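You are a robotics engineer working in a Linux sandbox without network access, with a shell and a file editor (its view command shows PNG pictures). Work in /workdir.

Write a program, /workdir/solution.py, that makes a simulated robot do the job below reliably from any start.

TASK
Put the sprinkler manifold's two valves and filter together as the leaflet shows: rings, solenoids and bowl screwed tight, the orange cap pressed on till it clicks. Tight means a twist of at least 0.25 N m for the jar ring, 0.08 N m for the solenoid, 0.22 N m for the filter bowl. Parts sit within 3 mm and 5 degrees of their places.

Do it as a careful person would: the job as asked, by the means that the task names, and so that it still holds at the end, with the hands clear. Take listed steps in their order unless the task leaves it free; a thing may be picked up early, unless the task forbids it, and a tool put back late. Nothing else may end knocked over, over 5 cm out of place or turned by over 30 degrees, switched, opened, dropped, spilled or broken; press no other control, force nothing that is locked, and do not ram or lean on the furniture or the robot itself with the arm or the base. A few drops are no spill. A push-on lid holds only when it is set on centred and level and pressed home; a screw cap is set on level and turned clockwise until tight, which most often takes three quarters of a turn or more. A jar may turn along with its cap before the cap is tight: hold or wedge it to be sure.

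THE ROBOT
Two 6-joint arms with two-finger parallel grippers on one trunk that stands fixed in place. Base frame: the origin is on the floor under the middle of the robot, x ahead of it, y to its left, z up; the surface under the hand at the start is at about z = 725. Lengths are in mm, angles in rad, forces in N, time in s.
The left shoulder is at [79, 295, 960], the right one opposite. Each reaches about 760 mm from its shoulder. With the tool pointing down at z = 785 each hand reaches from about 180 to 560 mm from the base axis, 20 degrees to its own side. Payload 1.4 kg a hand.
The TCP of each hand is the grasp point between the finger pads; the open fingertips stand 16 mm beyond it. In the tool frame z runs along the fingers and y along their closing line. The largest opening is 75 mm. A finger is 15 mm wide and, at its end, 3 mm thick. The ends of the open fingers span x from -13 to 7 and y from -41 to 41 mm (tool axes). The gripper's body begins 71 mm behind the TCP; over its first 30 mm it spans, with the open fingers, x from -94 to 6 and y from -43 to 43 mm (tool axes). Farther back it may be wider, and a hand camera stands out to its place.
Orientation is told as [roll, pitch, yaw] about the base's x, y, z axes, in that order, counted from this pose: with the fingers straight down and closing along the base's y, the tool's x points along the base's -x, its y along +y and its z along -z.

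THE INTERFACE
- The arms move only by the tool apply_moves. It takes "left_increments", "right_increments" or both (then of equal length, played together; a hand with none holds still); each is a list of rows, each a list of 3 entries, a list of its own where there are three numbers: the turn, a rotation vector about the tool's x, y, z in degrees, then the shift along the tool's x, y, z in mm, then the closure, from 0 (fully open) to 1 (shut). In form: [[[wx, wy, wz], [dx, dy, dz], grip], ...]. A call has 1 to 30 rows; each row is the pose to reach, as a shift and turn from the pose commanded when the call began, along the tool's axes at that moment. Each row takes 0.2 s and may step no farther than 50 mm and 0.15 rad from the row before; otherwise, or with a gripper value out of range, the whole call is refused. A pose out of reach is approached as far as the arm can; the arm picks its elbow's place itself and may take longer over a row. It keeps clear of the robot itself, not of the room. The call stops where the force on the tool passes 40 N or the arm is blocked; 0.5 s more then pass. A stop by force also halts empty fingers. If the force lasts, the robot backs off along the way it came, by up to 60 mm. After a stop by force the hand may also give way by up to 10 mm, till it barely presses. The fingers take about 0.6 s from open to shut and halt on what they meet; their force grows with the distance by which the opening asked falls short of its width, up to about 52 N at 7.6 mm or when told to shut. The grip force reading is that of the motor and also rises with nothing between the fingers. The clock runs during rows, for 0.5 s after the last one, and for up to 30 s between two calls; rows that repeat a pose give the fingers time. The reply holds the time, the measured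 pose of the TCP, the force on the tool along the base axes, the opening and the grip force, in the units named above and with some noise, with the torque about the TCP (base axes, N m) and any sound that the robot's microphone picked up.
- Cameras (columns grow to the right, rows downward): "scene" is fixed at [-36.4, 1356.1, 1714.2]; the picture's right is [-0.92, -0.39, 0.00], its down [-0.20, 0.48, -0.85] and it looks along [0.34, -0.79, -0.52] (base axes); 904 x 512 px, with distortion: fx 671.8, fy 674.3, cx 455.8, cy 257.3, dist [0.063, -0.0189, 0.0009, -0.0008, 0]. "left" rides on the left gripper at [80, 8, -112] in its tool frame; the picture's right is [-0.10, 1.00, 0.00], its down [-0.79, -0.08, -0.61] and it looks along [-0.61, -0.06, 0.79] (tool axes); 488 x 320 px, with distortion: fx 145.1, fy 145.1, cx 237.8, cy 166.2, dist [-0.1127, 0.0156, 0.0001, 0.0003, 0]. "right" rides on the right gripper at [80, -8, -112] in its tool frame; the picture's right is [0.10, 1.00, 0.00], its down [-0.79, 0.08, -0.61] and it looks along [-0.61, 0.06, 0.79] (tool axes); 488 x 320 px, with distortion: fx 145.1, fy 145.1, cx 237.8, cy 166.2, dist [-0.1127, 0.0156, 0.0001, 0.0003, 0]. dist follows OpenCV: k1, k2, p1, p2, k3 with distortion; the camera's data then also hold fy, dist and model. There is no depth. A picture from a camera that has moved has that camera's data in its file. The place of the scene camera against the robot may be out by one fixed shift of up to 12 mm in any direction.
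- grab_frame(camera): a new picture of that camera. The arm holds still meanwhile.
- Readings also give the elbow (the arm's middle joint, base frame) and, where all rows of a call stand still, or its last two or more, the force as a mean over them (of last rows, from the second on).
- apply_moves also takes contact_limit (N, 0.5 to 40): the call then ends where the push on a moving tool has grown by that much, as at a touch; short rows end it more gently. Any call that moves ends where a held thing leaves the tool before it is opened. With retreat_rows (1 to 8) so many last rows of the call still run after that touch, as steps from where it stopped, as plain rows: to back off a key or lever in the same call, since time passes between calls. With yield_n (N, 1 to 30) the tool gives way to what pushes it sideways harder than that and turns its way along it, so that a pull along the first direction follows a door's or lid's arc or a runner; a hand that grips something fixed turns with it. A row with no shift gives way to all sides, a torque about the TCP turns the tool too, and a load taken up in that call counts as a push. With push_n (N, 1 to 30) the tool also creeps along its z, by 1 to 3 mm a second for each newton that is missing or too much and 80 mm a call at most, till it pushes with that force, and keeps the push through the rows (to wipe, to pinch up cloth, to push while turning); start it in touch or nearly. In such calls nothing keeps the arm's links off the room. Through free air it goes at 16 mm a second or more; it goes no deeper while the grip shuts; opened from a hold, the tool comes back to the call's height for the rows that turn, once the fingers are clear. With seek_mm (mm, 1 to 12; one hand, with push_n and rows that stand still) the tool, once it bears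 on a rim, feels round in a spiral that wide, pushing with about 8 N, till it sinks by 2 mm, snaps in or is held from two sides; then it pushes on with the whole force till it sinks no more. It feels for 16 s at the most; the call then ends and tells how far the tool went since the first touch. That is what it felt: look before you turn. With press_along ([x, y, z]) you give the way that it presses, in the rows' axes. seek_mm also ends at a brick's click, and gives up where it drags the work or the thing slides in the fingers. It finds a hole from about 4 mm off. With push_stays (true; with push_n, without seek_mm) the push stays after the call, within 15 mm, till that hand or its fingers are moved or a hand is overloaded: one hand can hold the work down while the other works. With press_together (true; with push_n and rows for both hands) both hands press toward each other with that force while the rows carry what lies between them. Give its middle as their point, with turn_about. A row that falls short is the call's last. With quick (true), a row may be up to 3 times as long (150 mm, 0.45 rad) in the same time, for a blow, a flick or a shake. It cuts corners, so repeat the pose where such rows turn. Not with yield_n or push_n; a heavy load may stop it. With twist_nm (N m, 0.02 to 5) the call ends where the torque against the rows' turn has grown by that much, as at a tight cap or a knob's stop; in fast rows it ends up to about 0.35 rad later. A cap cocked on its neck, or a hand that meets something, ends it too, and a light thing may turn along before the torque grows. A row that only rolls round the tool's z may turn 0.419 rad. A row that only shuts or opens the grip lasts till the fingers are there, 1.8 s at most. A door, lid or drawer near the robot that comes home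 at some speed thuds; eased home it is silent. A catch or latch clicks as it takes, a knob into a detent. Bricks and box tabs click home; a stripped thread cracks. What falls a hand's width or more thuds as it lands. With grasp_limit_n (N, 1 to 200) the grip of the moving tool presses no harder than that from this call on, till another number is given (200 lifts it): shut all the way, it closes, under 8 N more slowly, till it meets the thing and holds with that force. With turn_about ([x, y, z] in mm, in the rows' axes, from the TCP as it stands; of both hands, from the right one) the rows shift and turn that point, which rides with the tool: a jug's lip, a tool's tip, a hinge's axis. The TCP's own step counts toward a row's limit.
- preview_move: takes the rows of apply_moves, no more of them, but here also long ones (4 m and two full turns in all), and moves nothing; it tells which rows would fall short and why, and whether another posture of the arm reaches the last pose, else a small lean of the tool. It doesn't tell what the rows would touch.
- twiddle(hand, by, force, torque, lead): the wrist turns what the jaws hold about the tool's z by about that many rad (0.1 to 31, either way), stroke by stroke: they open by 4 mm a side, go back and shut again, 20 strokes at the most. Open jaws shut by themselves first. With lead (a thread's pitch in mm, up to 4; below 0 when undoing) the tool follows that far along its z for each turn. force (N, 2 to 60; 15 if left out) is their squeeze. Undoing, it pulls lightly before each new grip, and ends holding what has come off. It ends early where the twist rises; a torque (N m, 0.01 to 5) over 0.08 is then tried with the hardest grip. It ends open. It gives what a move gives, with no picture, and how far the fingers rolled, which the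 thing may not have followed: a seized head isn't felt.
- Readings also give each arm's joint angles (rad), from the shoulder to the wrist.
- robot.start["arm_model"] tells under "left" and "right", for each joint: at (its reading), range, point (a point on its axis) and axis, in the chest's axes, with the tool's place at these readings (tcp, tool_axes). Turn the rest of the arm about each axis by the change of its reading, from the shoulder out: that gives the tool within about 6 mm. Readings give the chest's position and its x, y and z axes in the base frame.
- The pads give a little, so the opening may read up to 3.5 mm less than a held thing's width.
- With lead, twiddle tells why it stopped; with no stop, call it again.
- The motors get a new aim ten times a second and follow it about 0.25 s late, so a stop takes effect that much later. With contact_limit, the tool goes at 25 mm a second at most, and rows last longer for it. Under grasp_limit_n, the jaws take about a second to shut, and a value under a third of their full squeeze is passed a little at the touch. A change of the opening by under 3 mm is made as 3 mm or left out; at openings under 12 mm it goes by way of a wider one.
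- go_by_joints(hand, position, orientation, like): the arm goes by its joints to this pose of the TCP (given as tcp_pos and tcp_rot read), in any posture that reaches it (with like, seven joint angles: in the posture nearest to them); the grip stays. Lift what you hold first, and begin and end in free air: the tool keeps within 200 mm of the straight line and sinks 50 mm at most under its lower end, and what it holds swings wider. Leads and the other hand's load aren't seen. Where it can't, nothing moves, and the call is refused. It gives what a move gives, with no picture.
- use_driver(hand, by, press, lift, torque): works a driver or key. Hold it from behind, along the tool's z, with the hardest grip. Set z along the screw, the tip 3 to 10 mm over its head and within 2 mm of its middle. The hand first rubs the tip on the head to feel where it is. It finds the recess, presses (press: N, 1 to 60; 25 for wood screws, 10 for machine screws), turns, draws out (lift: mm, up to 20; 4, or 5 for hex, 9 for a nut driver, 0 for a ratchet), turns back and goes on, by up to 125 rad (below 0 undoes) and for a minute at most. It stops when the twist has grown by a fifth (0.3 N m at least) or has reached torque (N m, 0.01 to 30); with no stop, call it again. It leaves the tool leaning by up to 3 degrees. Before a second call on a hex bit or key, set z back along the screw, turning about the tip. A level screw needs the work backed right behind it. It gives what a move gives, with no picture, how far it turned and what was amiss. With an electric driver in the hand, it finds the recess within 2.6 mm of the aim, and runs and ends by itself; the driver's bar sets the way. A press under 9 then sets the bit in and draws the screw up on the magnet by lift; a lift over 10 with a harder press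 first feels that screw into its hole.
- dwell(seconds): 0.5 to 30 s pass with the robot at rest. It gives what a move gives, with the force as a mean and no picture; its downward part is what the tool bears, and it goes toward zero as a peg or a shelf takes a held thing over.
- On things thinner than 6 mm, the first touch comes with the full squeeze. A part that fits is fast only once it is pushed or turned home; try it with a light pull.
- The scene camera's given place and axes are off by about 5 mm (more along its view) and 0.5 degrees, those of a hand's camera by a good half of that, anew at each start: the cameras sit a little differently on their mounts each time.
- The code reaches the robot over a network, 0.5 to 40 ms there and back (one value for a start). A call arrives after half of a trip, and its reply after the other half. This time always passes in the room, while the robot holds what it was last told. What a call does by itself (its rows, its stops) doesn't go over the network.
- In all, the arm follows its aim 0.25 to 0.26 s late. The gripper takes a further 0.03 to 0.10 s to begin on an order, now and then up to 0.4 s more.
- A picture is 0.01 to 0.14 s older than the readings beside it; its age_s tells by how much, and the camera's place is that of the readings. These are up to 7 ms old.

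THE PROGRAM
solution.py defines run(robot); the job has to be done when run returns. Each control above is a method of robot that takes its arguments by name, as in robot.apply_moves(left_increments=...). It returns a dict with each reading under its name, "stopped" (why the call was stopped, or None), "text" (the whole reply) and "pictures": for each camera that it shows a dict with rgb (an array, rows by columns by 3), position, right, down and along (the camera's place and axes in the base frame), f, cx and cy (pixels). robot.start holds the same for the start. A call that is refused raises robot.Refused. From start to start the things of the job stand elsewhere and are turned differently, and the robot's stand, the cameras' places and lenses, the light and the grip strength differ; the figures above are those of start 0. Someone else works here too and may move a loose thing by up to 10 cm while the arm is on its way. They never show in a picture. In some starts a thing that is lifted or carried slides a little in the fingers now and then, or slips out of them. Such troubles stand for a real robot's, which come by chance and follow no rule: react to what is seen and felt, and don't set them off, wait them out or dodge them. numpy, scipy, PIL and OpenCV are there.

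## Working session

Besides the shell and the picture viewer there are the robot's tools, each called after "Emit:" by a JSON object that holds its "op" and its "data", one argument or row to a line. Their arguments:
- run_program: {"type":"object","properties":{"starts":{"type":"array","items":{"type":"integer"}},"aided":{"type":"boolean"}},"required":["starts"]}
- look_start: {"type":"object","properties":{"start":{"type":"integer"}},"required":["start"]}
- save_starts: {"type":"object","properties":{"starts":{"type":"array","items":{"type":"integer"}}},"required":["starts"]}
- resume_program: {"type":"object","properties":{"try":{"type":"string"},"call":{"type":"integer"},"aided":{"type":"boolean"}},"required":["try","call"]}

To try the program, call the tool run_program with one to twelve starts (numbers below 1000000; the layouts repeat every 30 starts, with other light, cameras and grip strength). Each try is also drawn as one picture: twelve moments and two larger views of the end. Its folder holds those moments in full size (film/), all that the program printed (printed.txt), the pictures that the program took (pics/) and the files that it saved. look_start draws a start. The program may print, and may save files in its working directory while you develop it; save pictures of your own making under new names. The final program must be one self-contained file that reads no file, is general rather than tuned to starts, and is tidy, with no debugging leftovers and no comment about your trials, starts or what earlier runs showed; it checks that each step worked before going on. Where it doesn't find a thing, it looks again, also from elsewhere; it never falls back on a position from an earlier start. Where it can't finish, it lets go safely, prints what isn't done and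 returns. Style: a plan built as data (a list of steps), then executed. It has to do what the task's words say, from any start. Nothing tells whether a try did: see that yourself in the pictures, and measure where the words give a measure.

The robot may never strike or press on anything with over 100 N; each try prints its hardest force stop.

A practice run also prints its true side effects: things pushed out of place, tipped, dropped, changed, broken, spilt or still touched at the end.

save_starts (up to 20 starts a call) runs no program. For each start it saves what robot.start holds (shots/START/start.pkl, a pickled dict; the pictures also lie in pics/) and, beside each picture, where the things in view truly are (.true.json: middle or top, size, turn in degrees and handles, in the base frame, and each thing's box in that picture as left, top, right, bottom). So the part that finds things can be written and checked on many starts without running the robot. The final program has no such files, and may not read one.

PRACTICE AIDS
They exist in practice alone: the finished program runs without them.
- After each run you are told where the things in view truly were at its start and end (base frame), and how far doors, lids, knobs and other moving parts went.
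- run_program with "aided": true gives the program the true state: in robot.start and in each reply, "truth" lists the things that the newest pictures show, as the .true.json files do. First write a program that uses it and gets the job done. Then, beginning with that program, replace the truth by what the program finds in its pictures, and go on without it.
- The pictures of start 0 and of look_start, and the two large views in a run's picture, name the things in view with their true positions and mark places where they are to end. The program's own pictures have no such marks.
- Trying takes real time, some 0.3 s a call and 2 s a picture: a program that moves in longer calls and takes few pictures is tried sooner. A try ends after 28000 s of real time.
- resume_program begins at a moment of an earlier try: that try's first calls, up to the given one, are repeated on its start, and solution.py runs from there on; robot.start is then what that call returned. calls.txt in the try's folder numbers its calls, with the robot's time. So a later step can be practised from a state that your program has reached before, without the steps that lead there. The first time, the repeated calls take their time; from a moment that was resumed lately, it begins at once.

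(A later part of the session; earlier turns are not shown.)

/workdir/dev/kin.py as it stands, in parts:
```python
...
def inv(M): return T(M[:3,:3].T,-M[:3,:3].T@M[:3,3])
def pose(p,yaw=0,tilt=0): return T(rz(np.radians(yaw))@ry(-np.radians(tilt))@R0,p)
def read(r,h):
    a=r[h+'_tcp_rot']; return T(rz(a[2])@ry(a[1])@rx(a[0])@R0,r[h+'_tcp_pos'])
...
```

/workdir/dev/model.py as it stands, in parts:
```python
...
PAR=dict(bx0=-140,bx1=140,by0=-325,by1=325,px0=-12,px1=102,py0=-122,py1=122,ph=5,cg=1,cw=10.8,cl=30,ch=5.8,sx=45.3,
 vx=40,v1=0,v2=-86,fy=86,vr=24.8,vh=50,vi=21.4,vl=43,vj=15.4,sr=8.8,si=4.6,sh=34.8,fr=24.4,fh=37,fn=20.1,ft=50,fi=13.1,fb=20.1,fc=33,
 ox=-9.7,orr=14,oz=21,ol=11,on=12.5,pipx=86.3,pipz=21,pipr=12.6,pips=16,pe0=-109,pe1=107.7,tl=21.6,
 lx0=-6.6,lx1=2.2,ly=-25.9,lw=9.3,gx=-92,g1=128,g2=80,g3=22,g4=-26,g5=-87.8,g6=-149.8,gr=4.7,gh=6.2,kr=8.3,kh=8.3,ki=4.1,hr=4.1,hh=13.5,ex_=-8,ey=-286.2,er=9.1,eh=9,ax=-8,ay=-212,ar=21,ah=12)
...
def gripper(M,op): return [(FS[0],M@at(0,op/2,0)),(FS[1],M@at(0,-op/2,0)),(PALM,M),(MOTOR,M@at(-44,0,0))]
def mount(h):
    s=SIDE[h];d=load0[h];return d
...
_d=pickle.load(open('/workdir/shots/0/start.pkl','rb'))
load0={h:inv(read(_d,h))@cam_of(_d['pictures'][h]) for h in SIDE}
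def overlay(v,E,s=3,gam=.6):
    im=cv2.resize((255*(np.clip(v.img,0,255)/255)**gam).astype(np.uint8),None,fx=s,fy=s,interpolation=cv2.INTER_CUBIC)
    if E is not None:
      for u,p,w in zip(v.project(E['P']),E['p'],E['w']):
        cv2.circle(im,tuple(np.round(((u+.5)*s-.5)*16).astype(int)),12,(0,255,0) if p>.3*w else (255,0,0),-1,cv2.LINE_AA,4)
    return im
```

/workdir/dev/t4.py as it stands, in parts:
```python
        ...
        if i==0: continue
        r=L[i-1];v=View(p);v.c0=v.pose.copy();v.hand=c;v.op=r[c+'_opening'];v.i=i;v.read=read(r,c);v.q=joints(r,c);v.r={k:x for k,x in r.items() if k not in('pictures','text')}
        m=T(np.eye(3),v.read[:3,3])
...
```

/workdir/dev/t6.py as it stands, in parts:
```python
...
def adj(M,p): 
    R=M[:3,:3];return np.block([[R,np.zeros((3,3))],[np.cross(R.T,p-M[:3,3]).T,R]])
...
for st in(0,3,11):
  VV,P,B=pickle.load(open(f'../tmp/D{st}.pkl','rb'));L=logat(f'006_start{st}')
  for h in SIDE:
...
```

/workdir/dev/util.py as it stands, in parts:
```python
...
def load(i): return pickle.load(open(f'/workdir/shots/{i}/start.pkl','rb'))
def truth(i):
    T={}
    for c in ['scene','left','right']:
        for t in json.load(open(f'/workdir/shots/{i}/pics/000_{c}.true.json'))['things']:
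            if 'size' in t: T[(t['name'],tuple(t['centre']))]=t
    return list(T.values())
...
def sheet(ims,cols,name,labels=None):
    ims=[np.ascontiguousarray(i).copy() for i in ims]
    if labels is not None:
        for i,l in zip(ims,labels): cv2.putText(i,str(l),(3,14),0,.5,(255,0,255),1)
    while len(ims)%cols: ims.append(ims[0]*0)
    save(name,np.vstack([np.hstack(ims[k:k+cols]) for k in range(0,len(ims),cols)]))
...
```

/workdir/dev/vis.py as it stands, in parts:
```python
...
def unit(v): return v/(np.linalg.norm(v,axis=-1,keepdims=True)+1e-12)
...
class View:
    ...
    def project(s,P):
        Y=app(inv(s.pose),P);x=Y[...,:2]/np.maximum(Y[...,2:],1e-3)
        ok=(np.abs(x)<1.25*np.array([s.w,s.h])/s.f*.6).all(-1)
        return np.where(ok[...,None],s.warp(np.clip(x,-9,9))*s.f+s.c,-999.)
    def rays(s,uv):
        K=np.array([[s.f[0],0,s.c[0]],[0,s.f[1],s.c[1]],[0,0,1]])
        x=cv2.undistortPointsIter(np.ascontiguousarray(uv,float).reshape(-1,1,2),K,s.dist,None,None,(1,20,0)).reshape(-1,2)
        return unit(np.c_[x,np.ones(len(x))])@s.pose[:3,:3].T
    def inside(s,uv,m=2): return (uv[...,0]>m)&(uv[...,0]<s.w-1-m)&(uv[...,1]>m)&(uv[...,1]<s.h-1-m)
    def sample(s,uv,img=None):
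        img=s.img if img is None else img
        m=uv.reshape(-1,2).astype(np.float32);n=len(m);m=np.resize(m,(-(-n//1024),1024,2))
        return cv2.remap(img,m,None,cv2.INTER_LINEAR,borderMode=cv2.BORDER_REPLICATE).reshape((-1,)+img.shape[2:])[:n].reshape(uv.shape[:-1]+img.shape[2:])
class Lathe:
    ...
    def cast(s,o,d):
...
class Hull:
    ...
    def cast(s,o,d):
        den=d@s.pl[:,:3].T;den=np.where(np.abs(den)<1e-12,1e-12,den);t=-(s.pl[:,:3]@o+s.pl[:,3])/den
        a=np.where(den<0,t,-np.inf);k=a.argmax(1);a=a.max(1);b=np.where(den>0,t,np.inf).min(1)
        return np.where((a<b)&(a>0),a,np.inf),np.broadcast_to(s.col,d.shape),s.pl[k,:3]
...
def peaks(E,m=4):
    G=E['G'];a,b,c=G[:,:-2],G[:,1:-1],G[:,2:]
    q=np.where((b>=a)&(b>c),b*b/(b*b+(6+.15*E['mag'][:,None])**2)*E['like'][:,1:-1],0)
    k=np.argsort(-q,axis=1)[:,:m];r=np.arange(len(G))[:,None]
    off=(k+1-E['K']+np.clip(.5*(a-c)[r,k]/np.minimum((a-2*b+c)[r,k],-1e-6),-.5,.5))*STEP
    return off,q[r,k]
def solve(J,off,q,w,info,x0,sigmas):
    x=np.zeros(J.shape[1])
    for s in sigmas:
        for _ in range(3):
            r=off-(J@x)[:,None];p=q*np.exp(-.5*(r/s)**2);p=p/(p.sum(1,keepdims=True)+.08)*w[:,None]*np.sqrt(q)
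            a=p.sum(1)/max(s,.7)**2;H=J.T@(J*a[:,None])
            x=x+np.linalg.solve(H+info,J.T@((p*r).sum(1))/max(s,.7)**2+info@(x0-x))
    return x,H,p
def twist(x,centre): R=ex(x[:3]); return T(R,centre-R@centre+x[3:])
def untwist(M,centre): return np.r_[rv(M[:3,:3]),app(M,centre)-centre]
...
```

View /workdir/tmp/a.png

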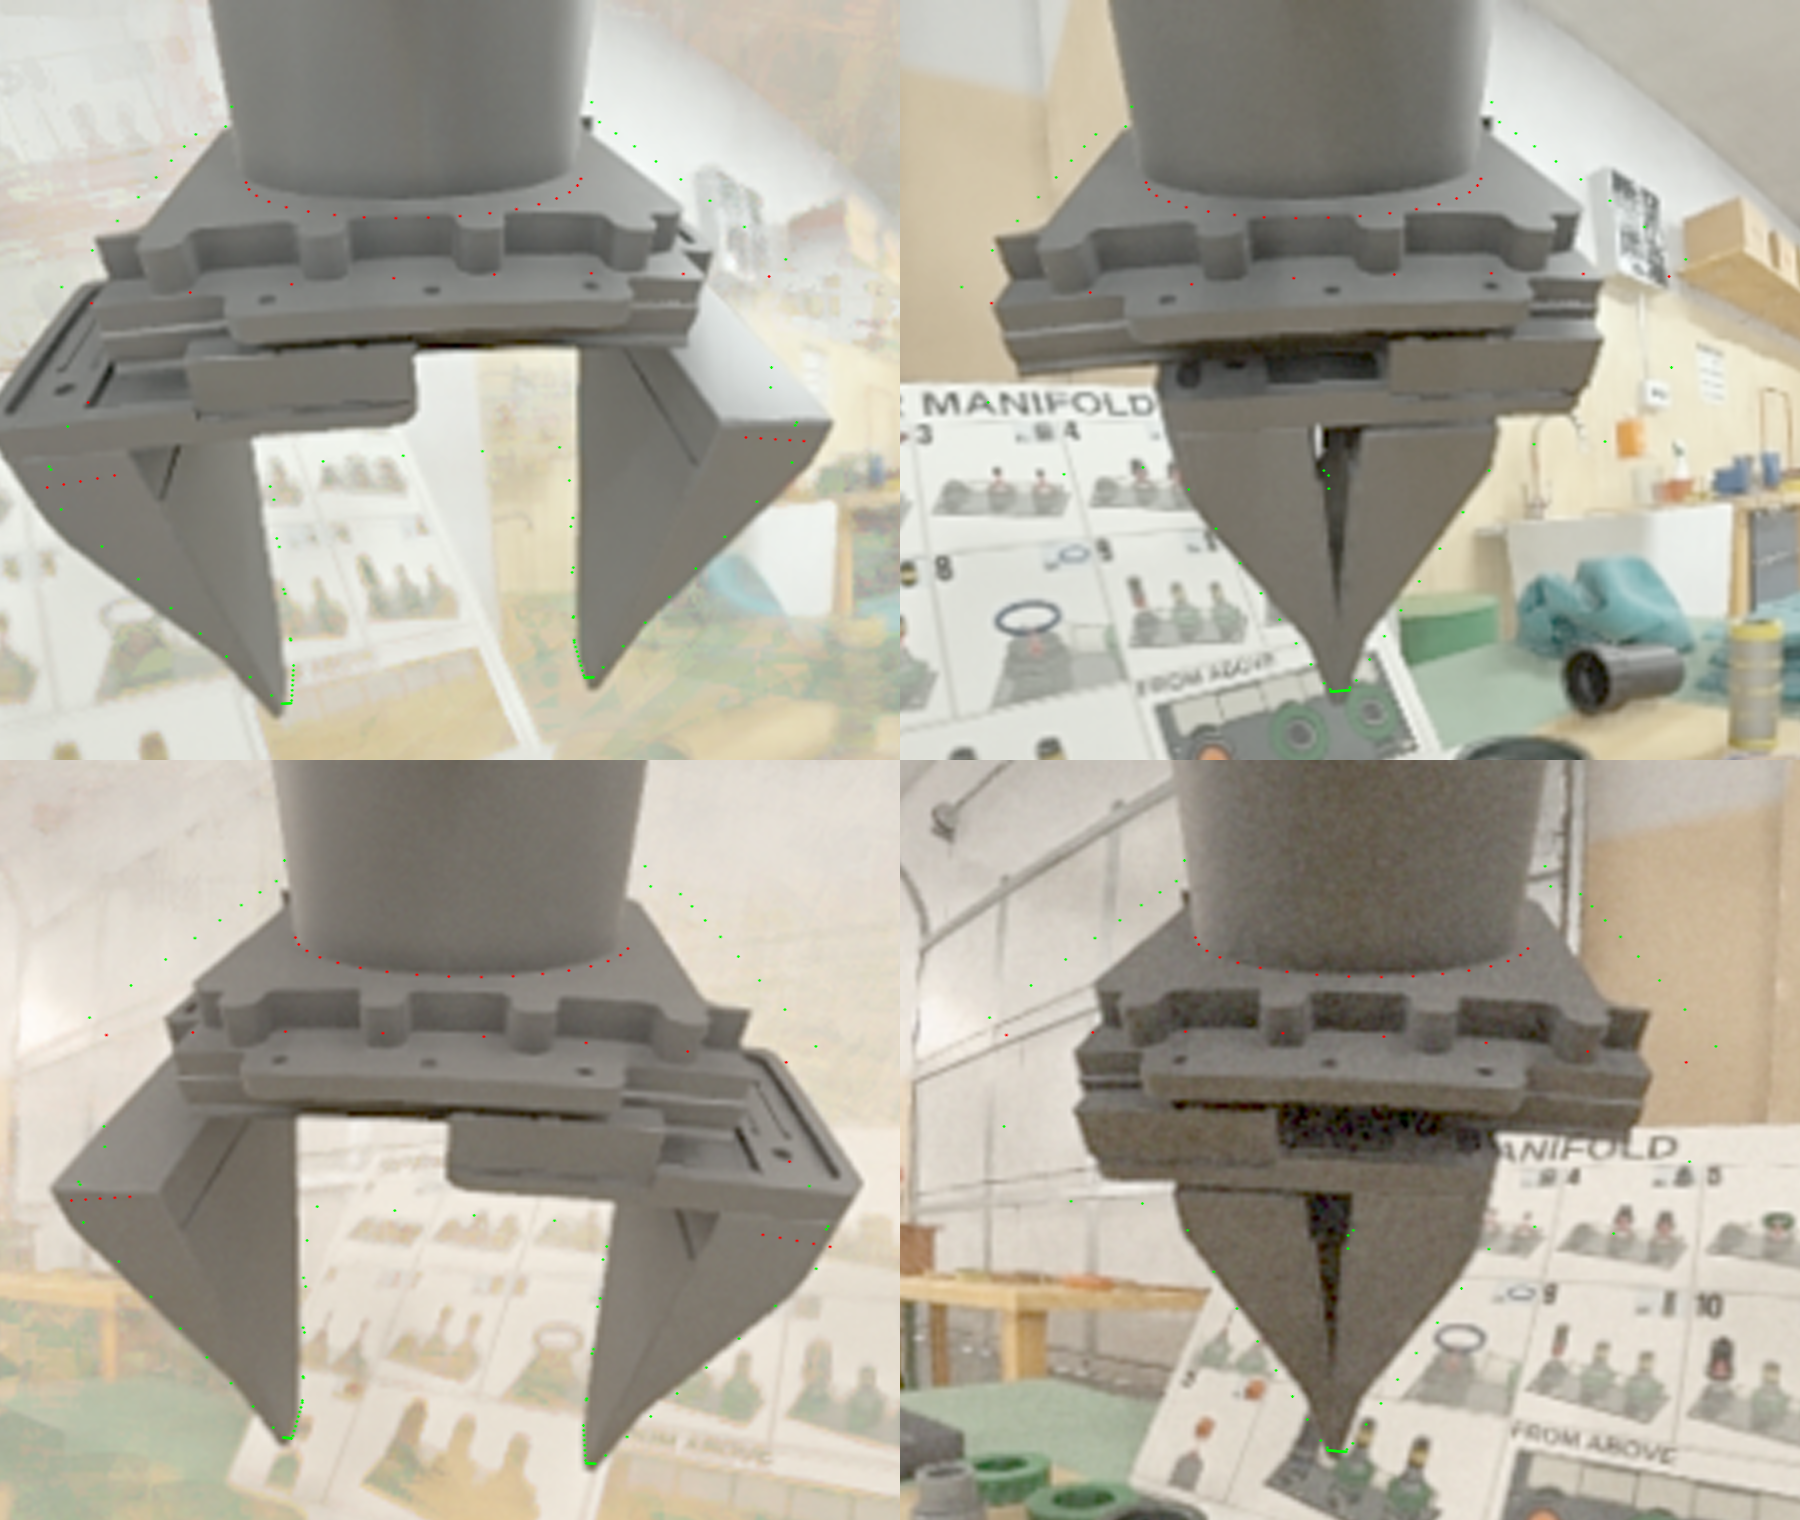

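```bash
cd /workdir/dev; cat > t8.py <<'EOF'
from ba import *
import copy
np.set_printoptions(precision=2)
# polylines: gripper lies to one side; (points, rides with finger)
X0=np.array([(-70,2.5,-45),(-35,2.5,-14),(-18,1.5,3),(-7,0,15),  (-6,2.5,15.5),(-14,6,4),(-10,14,-18),(0,24,-43),(6,27,-57),(-30,27,-60), (-37,27,-95),(-37,27,-135), (-20,-43,-85),(-70,-43,-85)],float)
SEG=[(0,1,1),(1,2,1),(2,3,1),(4,5,1),(5,6,1),(6,7,1),(7,8,1),(8,9,1),(10,11,0)]
def pts(X,op):
    P=[];D=[];S=[]
    for s in(1,-1):
        for a,b,m in SEG:
            u=np.linspace(.12,.88,7)[:,None];P.append((X[a]+u*(X[b]-X[a])+[0,m*op/2,0])*[1,s,1]);D.append(np.tile(unit(X[b]-X[a])*[1,s,1]*s,(7,1)));S+=[a>2 or op>25]*7
    return np.vstack(P),np.vstack(D),np.array(S)
def scan(v,X,reach):
    P,D,S=pts(X,v.op);uv=v.project(P);tg=unit(v.project(P+.1*D)-uv);n=tg[:,::-1]*[1,-1]*SG
    K=int(reach/STEP);ks=np.arange(-K-4,K+5)*STEP;I=v.sample(uv[:,None]+ks[:,None]*n[:,None]).mean(2)
    g=np.maximum(I[:,6:-2]-I[:,2:-6],0)
    E=dict(P=P,uv=uv,n=n,G=g,like=1/(1+(np.maximum(I[:,:-8]-60,0)/20)**2),mag=np.full(len(P),40.),K=K,w=S*v.inside(uv)*1.);return E
G=[]
for i in range(30):
    d=load(i)
    for h in SIDE: v=View(d['pictures'][h]);v.op=d[h+'_opening'];v.pose=mount(h).copy();G.append((i,h,[v]))
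for st in(0,3,11):
    VV,P,B=pickle.load(open(f'../tmp/D{st}.pkl','rb'))
    for h in SIDE:
        D=[v for v in VV if v.hand==h][-5:]
        for v in D: v.img=v.raw.astype(np.float32);v.pose=mount(h).copy()
        [g for g in G if g[:2]==(st,h)][0][2].extend(D)
X=X0.copy();SG=1;v=G[0][2][0];E=scan(v,X,3);c=v.project(np.array([[0,50,-35.]]))[0];k=30
SG=1 if (E['uv'][k]-c)@E['n'][k]>0 else -1;print('SG',SG)
n=len(G);m=X.size;pri=np.array([np.radians(.3)**-2]*3+[2.**-2,2.**-2,3.**-2])
for reach in(8,6,4,3,3,3):
    D=[]
    for gi,(i,h,Vs) in enumerate(G):
        for v in Vs:
            E=scan(v,X,reach);J=jac(v,E,v.pose[:3,3])
            Jm=np.stack([((pts(X+np.eye(m)[k].reshape(-1,3),v.op)[0]-E['P'])*J[:,3:]).sum(1) for k in range(m)],1)
            D.append((gi,np.c_[-J,Jm],*peaks(E),E['w']));v.E=E
    x=np.zeros(6*n+m);H0=np.diag(np.r_[np.tile(pri,n),np.full(m,3.**-2)])
    x0=np.r_[np.ravel([untwist(mount(h)@inv(Vs[0].pose),Vs[0].pose[:3,3]) for i,h,Vs in G]),(X0-X).ravel()]
    for s in np.repeat(np.geomspace(reach/2,.6,3),3):
        H=H0.copy();b=H0@(x0-x);tot=0;rr=0
        for i,J,off,q,w in D:
            ix=np.r_[6*i:6*i+6,6*n:6*n+m];r=off-(J@x[ix])[:,None];p=q*np.exp(-.5*(r/s)**2);p=p/(p.sum(1,keepdims=True)+.08)*w[:,None]*np.sqrt(q)
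            H[np.ix_(ix,ix)]+=J.T@(J*p.sum(1)[:,None])/s**2;b[ix]+=J.T@(p*r).sum(1)/s**2;tot+=p.sum();rr+=(p*r*r).sum()
        x+=np.linalg.solve(H,b)
    for gi,(i,h,Vs) in enumerate(G):
        for v in Vs: v.pose=twist(x[6*gi:6*gi+6],v.pose[:3,3])@v.pose
    X+=x[6*n:].reshape(-1,3);print(reach,tot,np.sqrt(rr/tot))
print(X.round(1).tolist())
e={(i,h):untwist(inv(mount(h))@Vs[0].pose,np.zeros(3))*[57,57,57,1,1,1] for i,h,Vs in G}
for h in SIDE: a=np.array([e[i,h] for i in range(30)]);print(h,a.mean(0),a.std(0))
for st in(0,3,11): print(st,e[st,'left'],e[st,'right'])
ims=[]
for v in [G[6][2][0],G[6][2][3],G[7][2][0],G[7][2][4]]: v.E['p']=v.E['w'];ims.append(overlay(v,v.E,3,.45)[::-1,::-1][0:570,400:1100])
sheet(ims,2,'a')
EOF
python3 t8.py
```

```text
SG 1
8 4493.521631583992 0.46486136232680936
6 5624.99025241608 0.41829789580429344
4 5048.7856423702515 0.440023118789302
3 5208.984903772959 0.4615261029750211
3 5172.480106983945 0.4695101762113796
3 5259.711299203531 0.46566493959188004
[[-67.1, 3.6, -47.8], [-37.0, 1.8, -15.9], [-18.4, 0.2, 2.2], [-5.8, -0.2, 13.6], [-8.7, 9.4, 13.1], [4.9, 1.8, -21.3], [7.8, -2.6, 13.8], [6.0, 23.5, -55.1], [6.8, 22.9, -63.3], [-18.2, 40.5, -50.9], [-50.8, 30.6, -97.9], [-42.5, 28.5, -136.2], [-20.0, -43.0, -85.0], [-70.0, -43.0, -85.0]]
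left [-0.04 -0.06 -0.24  0.91 -0.14  0.66] [0.15 0.17 0.19 1.83 1.66 3.9 ]
right [-0.05  0.35  0.38 -0.66  0.1  -0.02] [0.12 0.15 0.13 1.6  1.35 3.42]
0 [-0.46  0.22 -0.49  0.37 -2.15  4.9 ] [-0.11 -0.15  0.47 -2.28  1.48 -4.15]
3 [-0.09  0.13 -0.46 -0.9   2.99  5.51] [-0.    0.34  0.61 -1.5   2.7   0.77]
11 [ 0.18  0.28 -0.31 -2.12  0.09 -1.44] [ 0.06  0.21  0.61 -2.1   1.63 -2.69]
```

View /workdir/tmp/a.png

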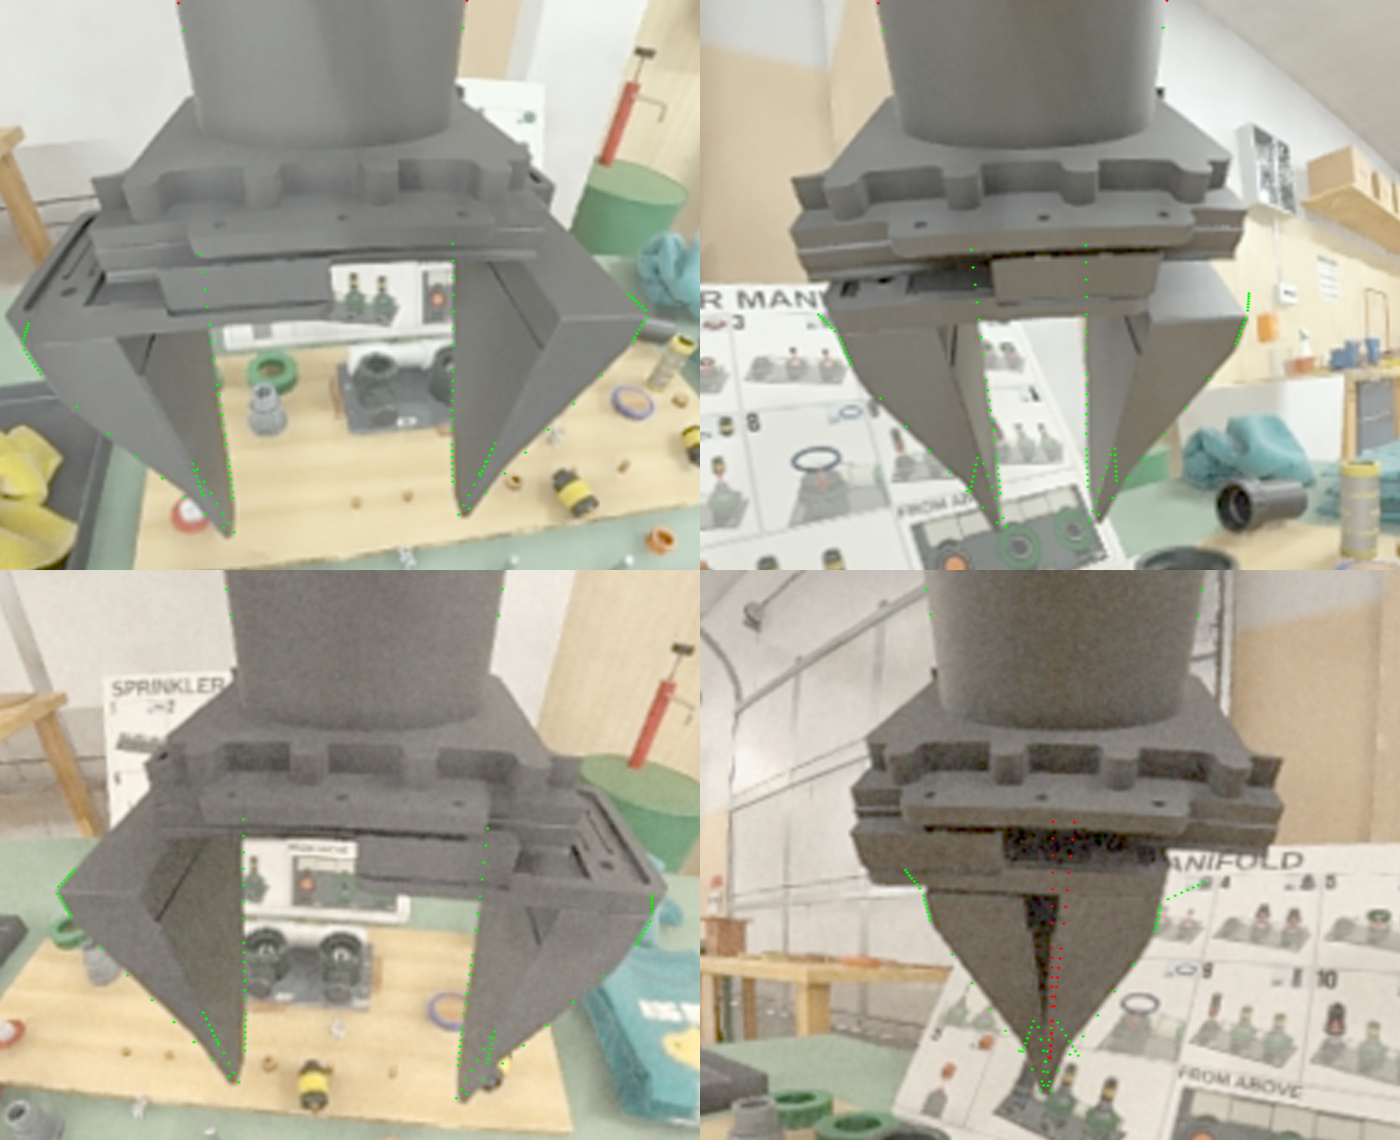

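```bash
cd /workdir/dev; python3 - <<'EOF'
s=open('t8.py').read()
a=s.index('X0=');b=s.index('def pts')
s=s[:a]+"""X0=np.array([(-55,3,-34),(-35,2,-14),(-18,.3,3),(-6,0,15),  (-6,2.5,15.5),(-14,6,4),(-5,8,-10),(2,15,-30),(6,22.5,-48),(6,24,-60), (-37,27,-95),(-37,27,-130)],float)
SEG=[(0,1,1),(1,2,1),(2,3,1),(4,5,1),(5,6,1),(6,7,1),(7,8,1),(8,9,1),(10,11,0)]
"""+s[b:]
s=s.replace("np.full(m,3.**-2)","np.tile([2.**-2,2.**-2,1e4],m//3)").replace("for reach in(8,6,4,3,3,3)","for reach in(8,6,4,3,3,3,3)")
open('t8.py','w').write(s)
EOF
python3 t8.py
```

```text
SG 1
8 5657.2776646020575 0.4033805243399414
6 6427.2630294309165 0.38332878072512594
4 6079.569372319937 0.40960637552722884
3 7453.334000921508 0.35366371780429817
3 7776.100363453777 0.3199415882999055
3 7727.476811158337 0.32346551660330924
3 7646.667908508239 0.32772973242598913
[[-53.3, 2.5, -34.0], [-34.7, 1.2, -14.0], [-18.4, -0.1, 3.0], [-5.9, -0.4, 15.0], [6.4, 1.8, 15.5], [6.3, 3.9, 4.0], [6.1, 6.5, -10.0], [5.9, 15.1, -30.0], [5.9, 22.6, -48.0], [7.3, 22.6, -60.0], [-44.0, 28.9, -95.0], [-40.5, 27.9, -130.0]]
left [-0.02 -0.03 -0.09  0.74 -0.98  2.47] [0.15 0.15 0.17 1.74 1.57 3.29]
right [-0.03  0.26  0.22 -0.41 -0.72  1.74] [0.16 0.12 0.13 1.62 1.3  3.14]
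0 [-0.15  0.1  -0.11  0.75 -1.96  6.21] [-0.04 -0.1   0.17 -2.42  0.22 -1.3 ]
3 [-0.06  0.08 -0.12 -0.74  2.13  7.42] [ 0.02  0.38  0.36 -1.61  1.51  3.26]
11 [ 0.28  0.32 -0.15 -2.22 -1.24  1.35] [ 0.08  0.16  0.41 -1.95  0.46 -0.3 ]
```

View /workdir/tmp/a.png

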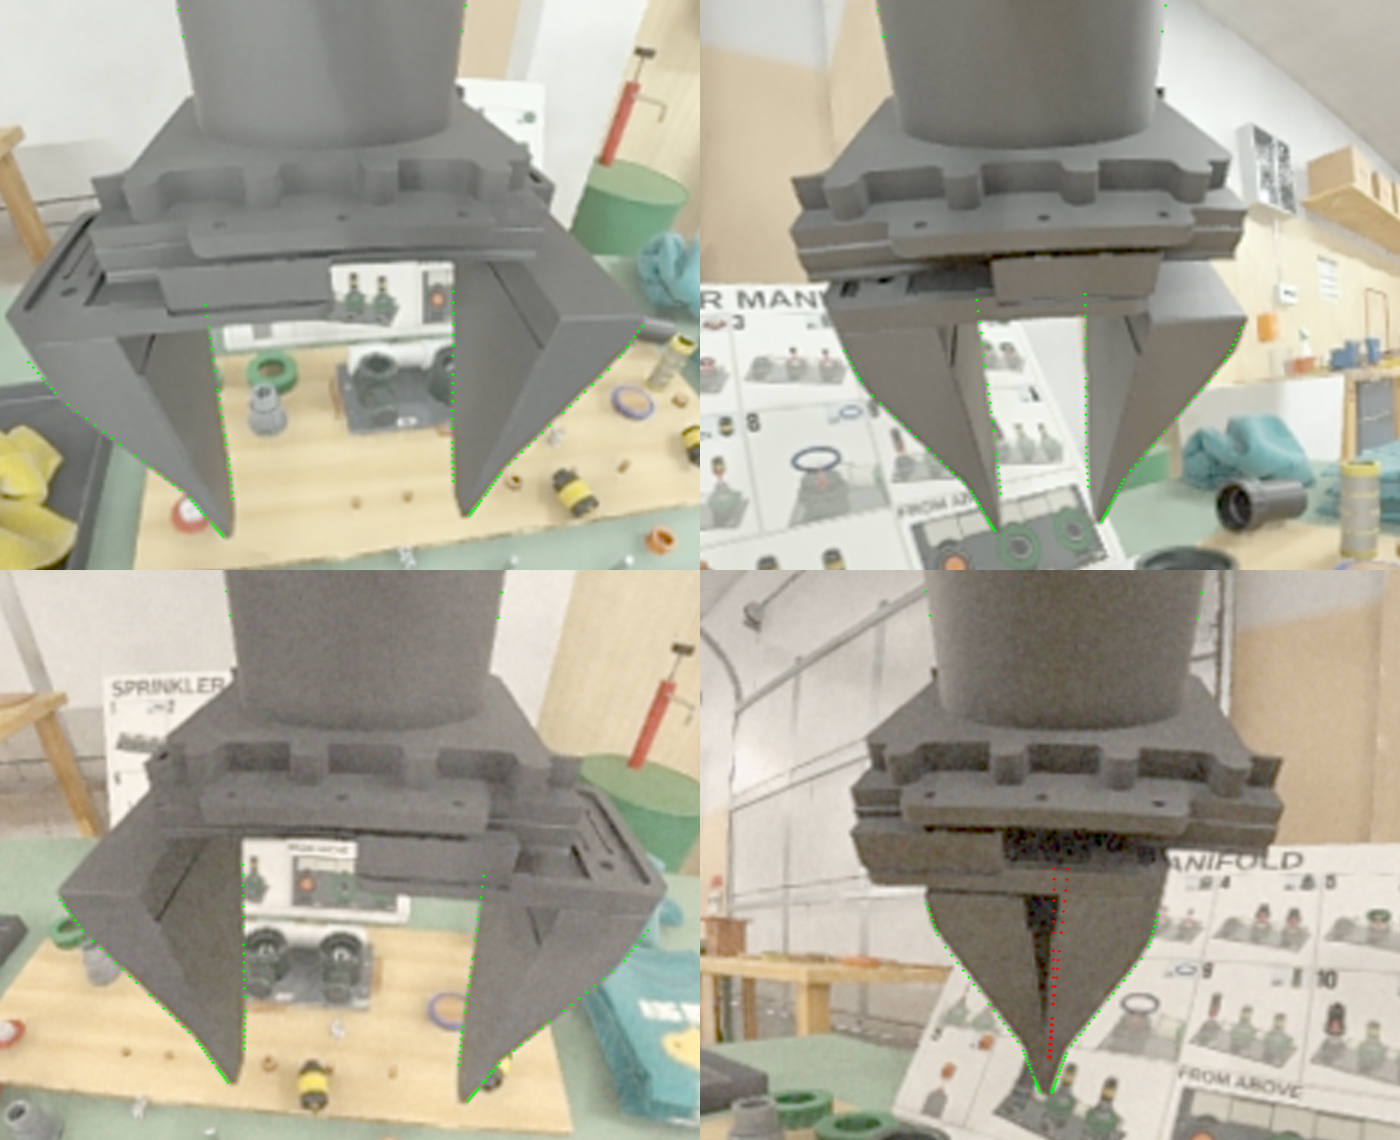

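```bash
cd /workdir
cd dev; cat >> ba.py <<'EOF'
def virtual(v,c,half,px=300,up=(0,0,1)):
    o=v.pose[:3,3];z=unit(np.array(c)-o);x=unit(np.cross(z,up));y=np.cross(z,x);d=np.linalg.norm(c-o)
    w=View(dict(rgb=np.zeros((px,px,3)),position=o,right=x,down=y,along=z,f=px/2/half*d,fy=px/2/half*d,cx=px/2-.5,cy=px/2-.5,dist=[0]*5))
    g=(np.arange(px)-px/2+.5)*half*2/px;X=c+g[None,:,None]*x+g[:,None,None]*y
    m=v.project(X).astype(np.float32)
    w.img=cv2.remap(np.asarray(v.raw if v.img is None else v.img,np.float32),m,None,cv2.INTER_CUBIC);return w
def gam(im,g=.6): return (255*(np.clip(im,0,255)/255.)**g).astype(np.uint8)
def best_views(VV,c,n,rad=15):
    out=[]
    for v in VV:
        u=v.project(np.array(c)+np.array([[0,0,0],[rad,0,0],[-rad,0,0],[0,rad,0],[0,-rad,0],[0,0,rad],[0,0,-rad]]))
        if not v.inside(u,3).all(): continue
        if (cast(gripper(v.pose@inv(mount(v.hand)),v.op),v.pose[:3,3],v.rays(u))[2]>=0).any(): continue
        out.append((np.linalg.norm(v.pose[:3,3]-c),v))
    out.sort(key=lambda a:a[0]);r=[]
    for d,v in out:
        if all(np.linalg.norm(v.pose[:3,3]-w.pose[:3,3])>15 for w in r): r.append(v)
    return r[:n]
EOF
cat > t9.py <<'EOF'
from ba import *
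import sys
D={st:pickle.load(open(f'../tmp/D{st}.pkl','rb'))[0] for st in(0,3,11)}
ims=[];lab=[]
for name,half in eval(sys.argv[1]):
    c=[]
    for st in D:
        for t in truth(st):
            if t['name']==name:
                for k,v in enumerate(best_views(D[st],np.array(t['centre']),3,half*.7)): c.append((k+np.linalg.norm(v.pose[:3,3]-t['centre'])/100-(t['tilt']>20)*1.5,st,t,v))
    c.sort(key=lambda a:a[0])
    for _,st,t,v in (c*2)[:6]:
        p=np.array(t['centre']);w=virtual(v,p,half,300);ims.append(gam(w.img));d=v.pose[:3,3]-p
        lab.append(f"{st}/{v.i} +-{half} el{np.degrees(np.arcsin(unit(d)[2])):.0f} d{np.linalg.norm(d):.0f} t{t['tilt']}")
sheet(ims,6,'a',lab)
EOF
python3 t9.py "[('diaphragm',28),('spring',18),('bonnet',36),('jar ring',38),('plunger',20)]"; cp ../tmp/a.png ../tmp/b.png;  python3 t9.py "[('solenoid',34),('gasket',34),('filter screen',44),('filter bowl',56),('flush cap',20)]"
```

```text
(no output)
```

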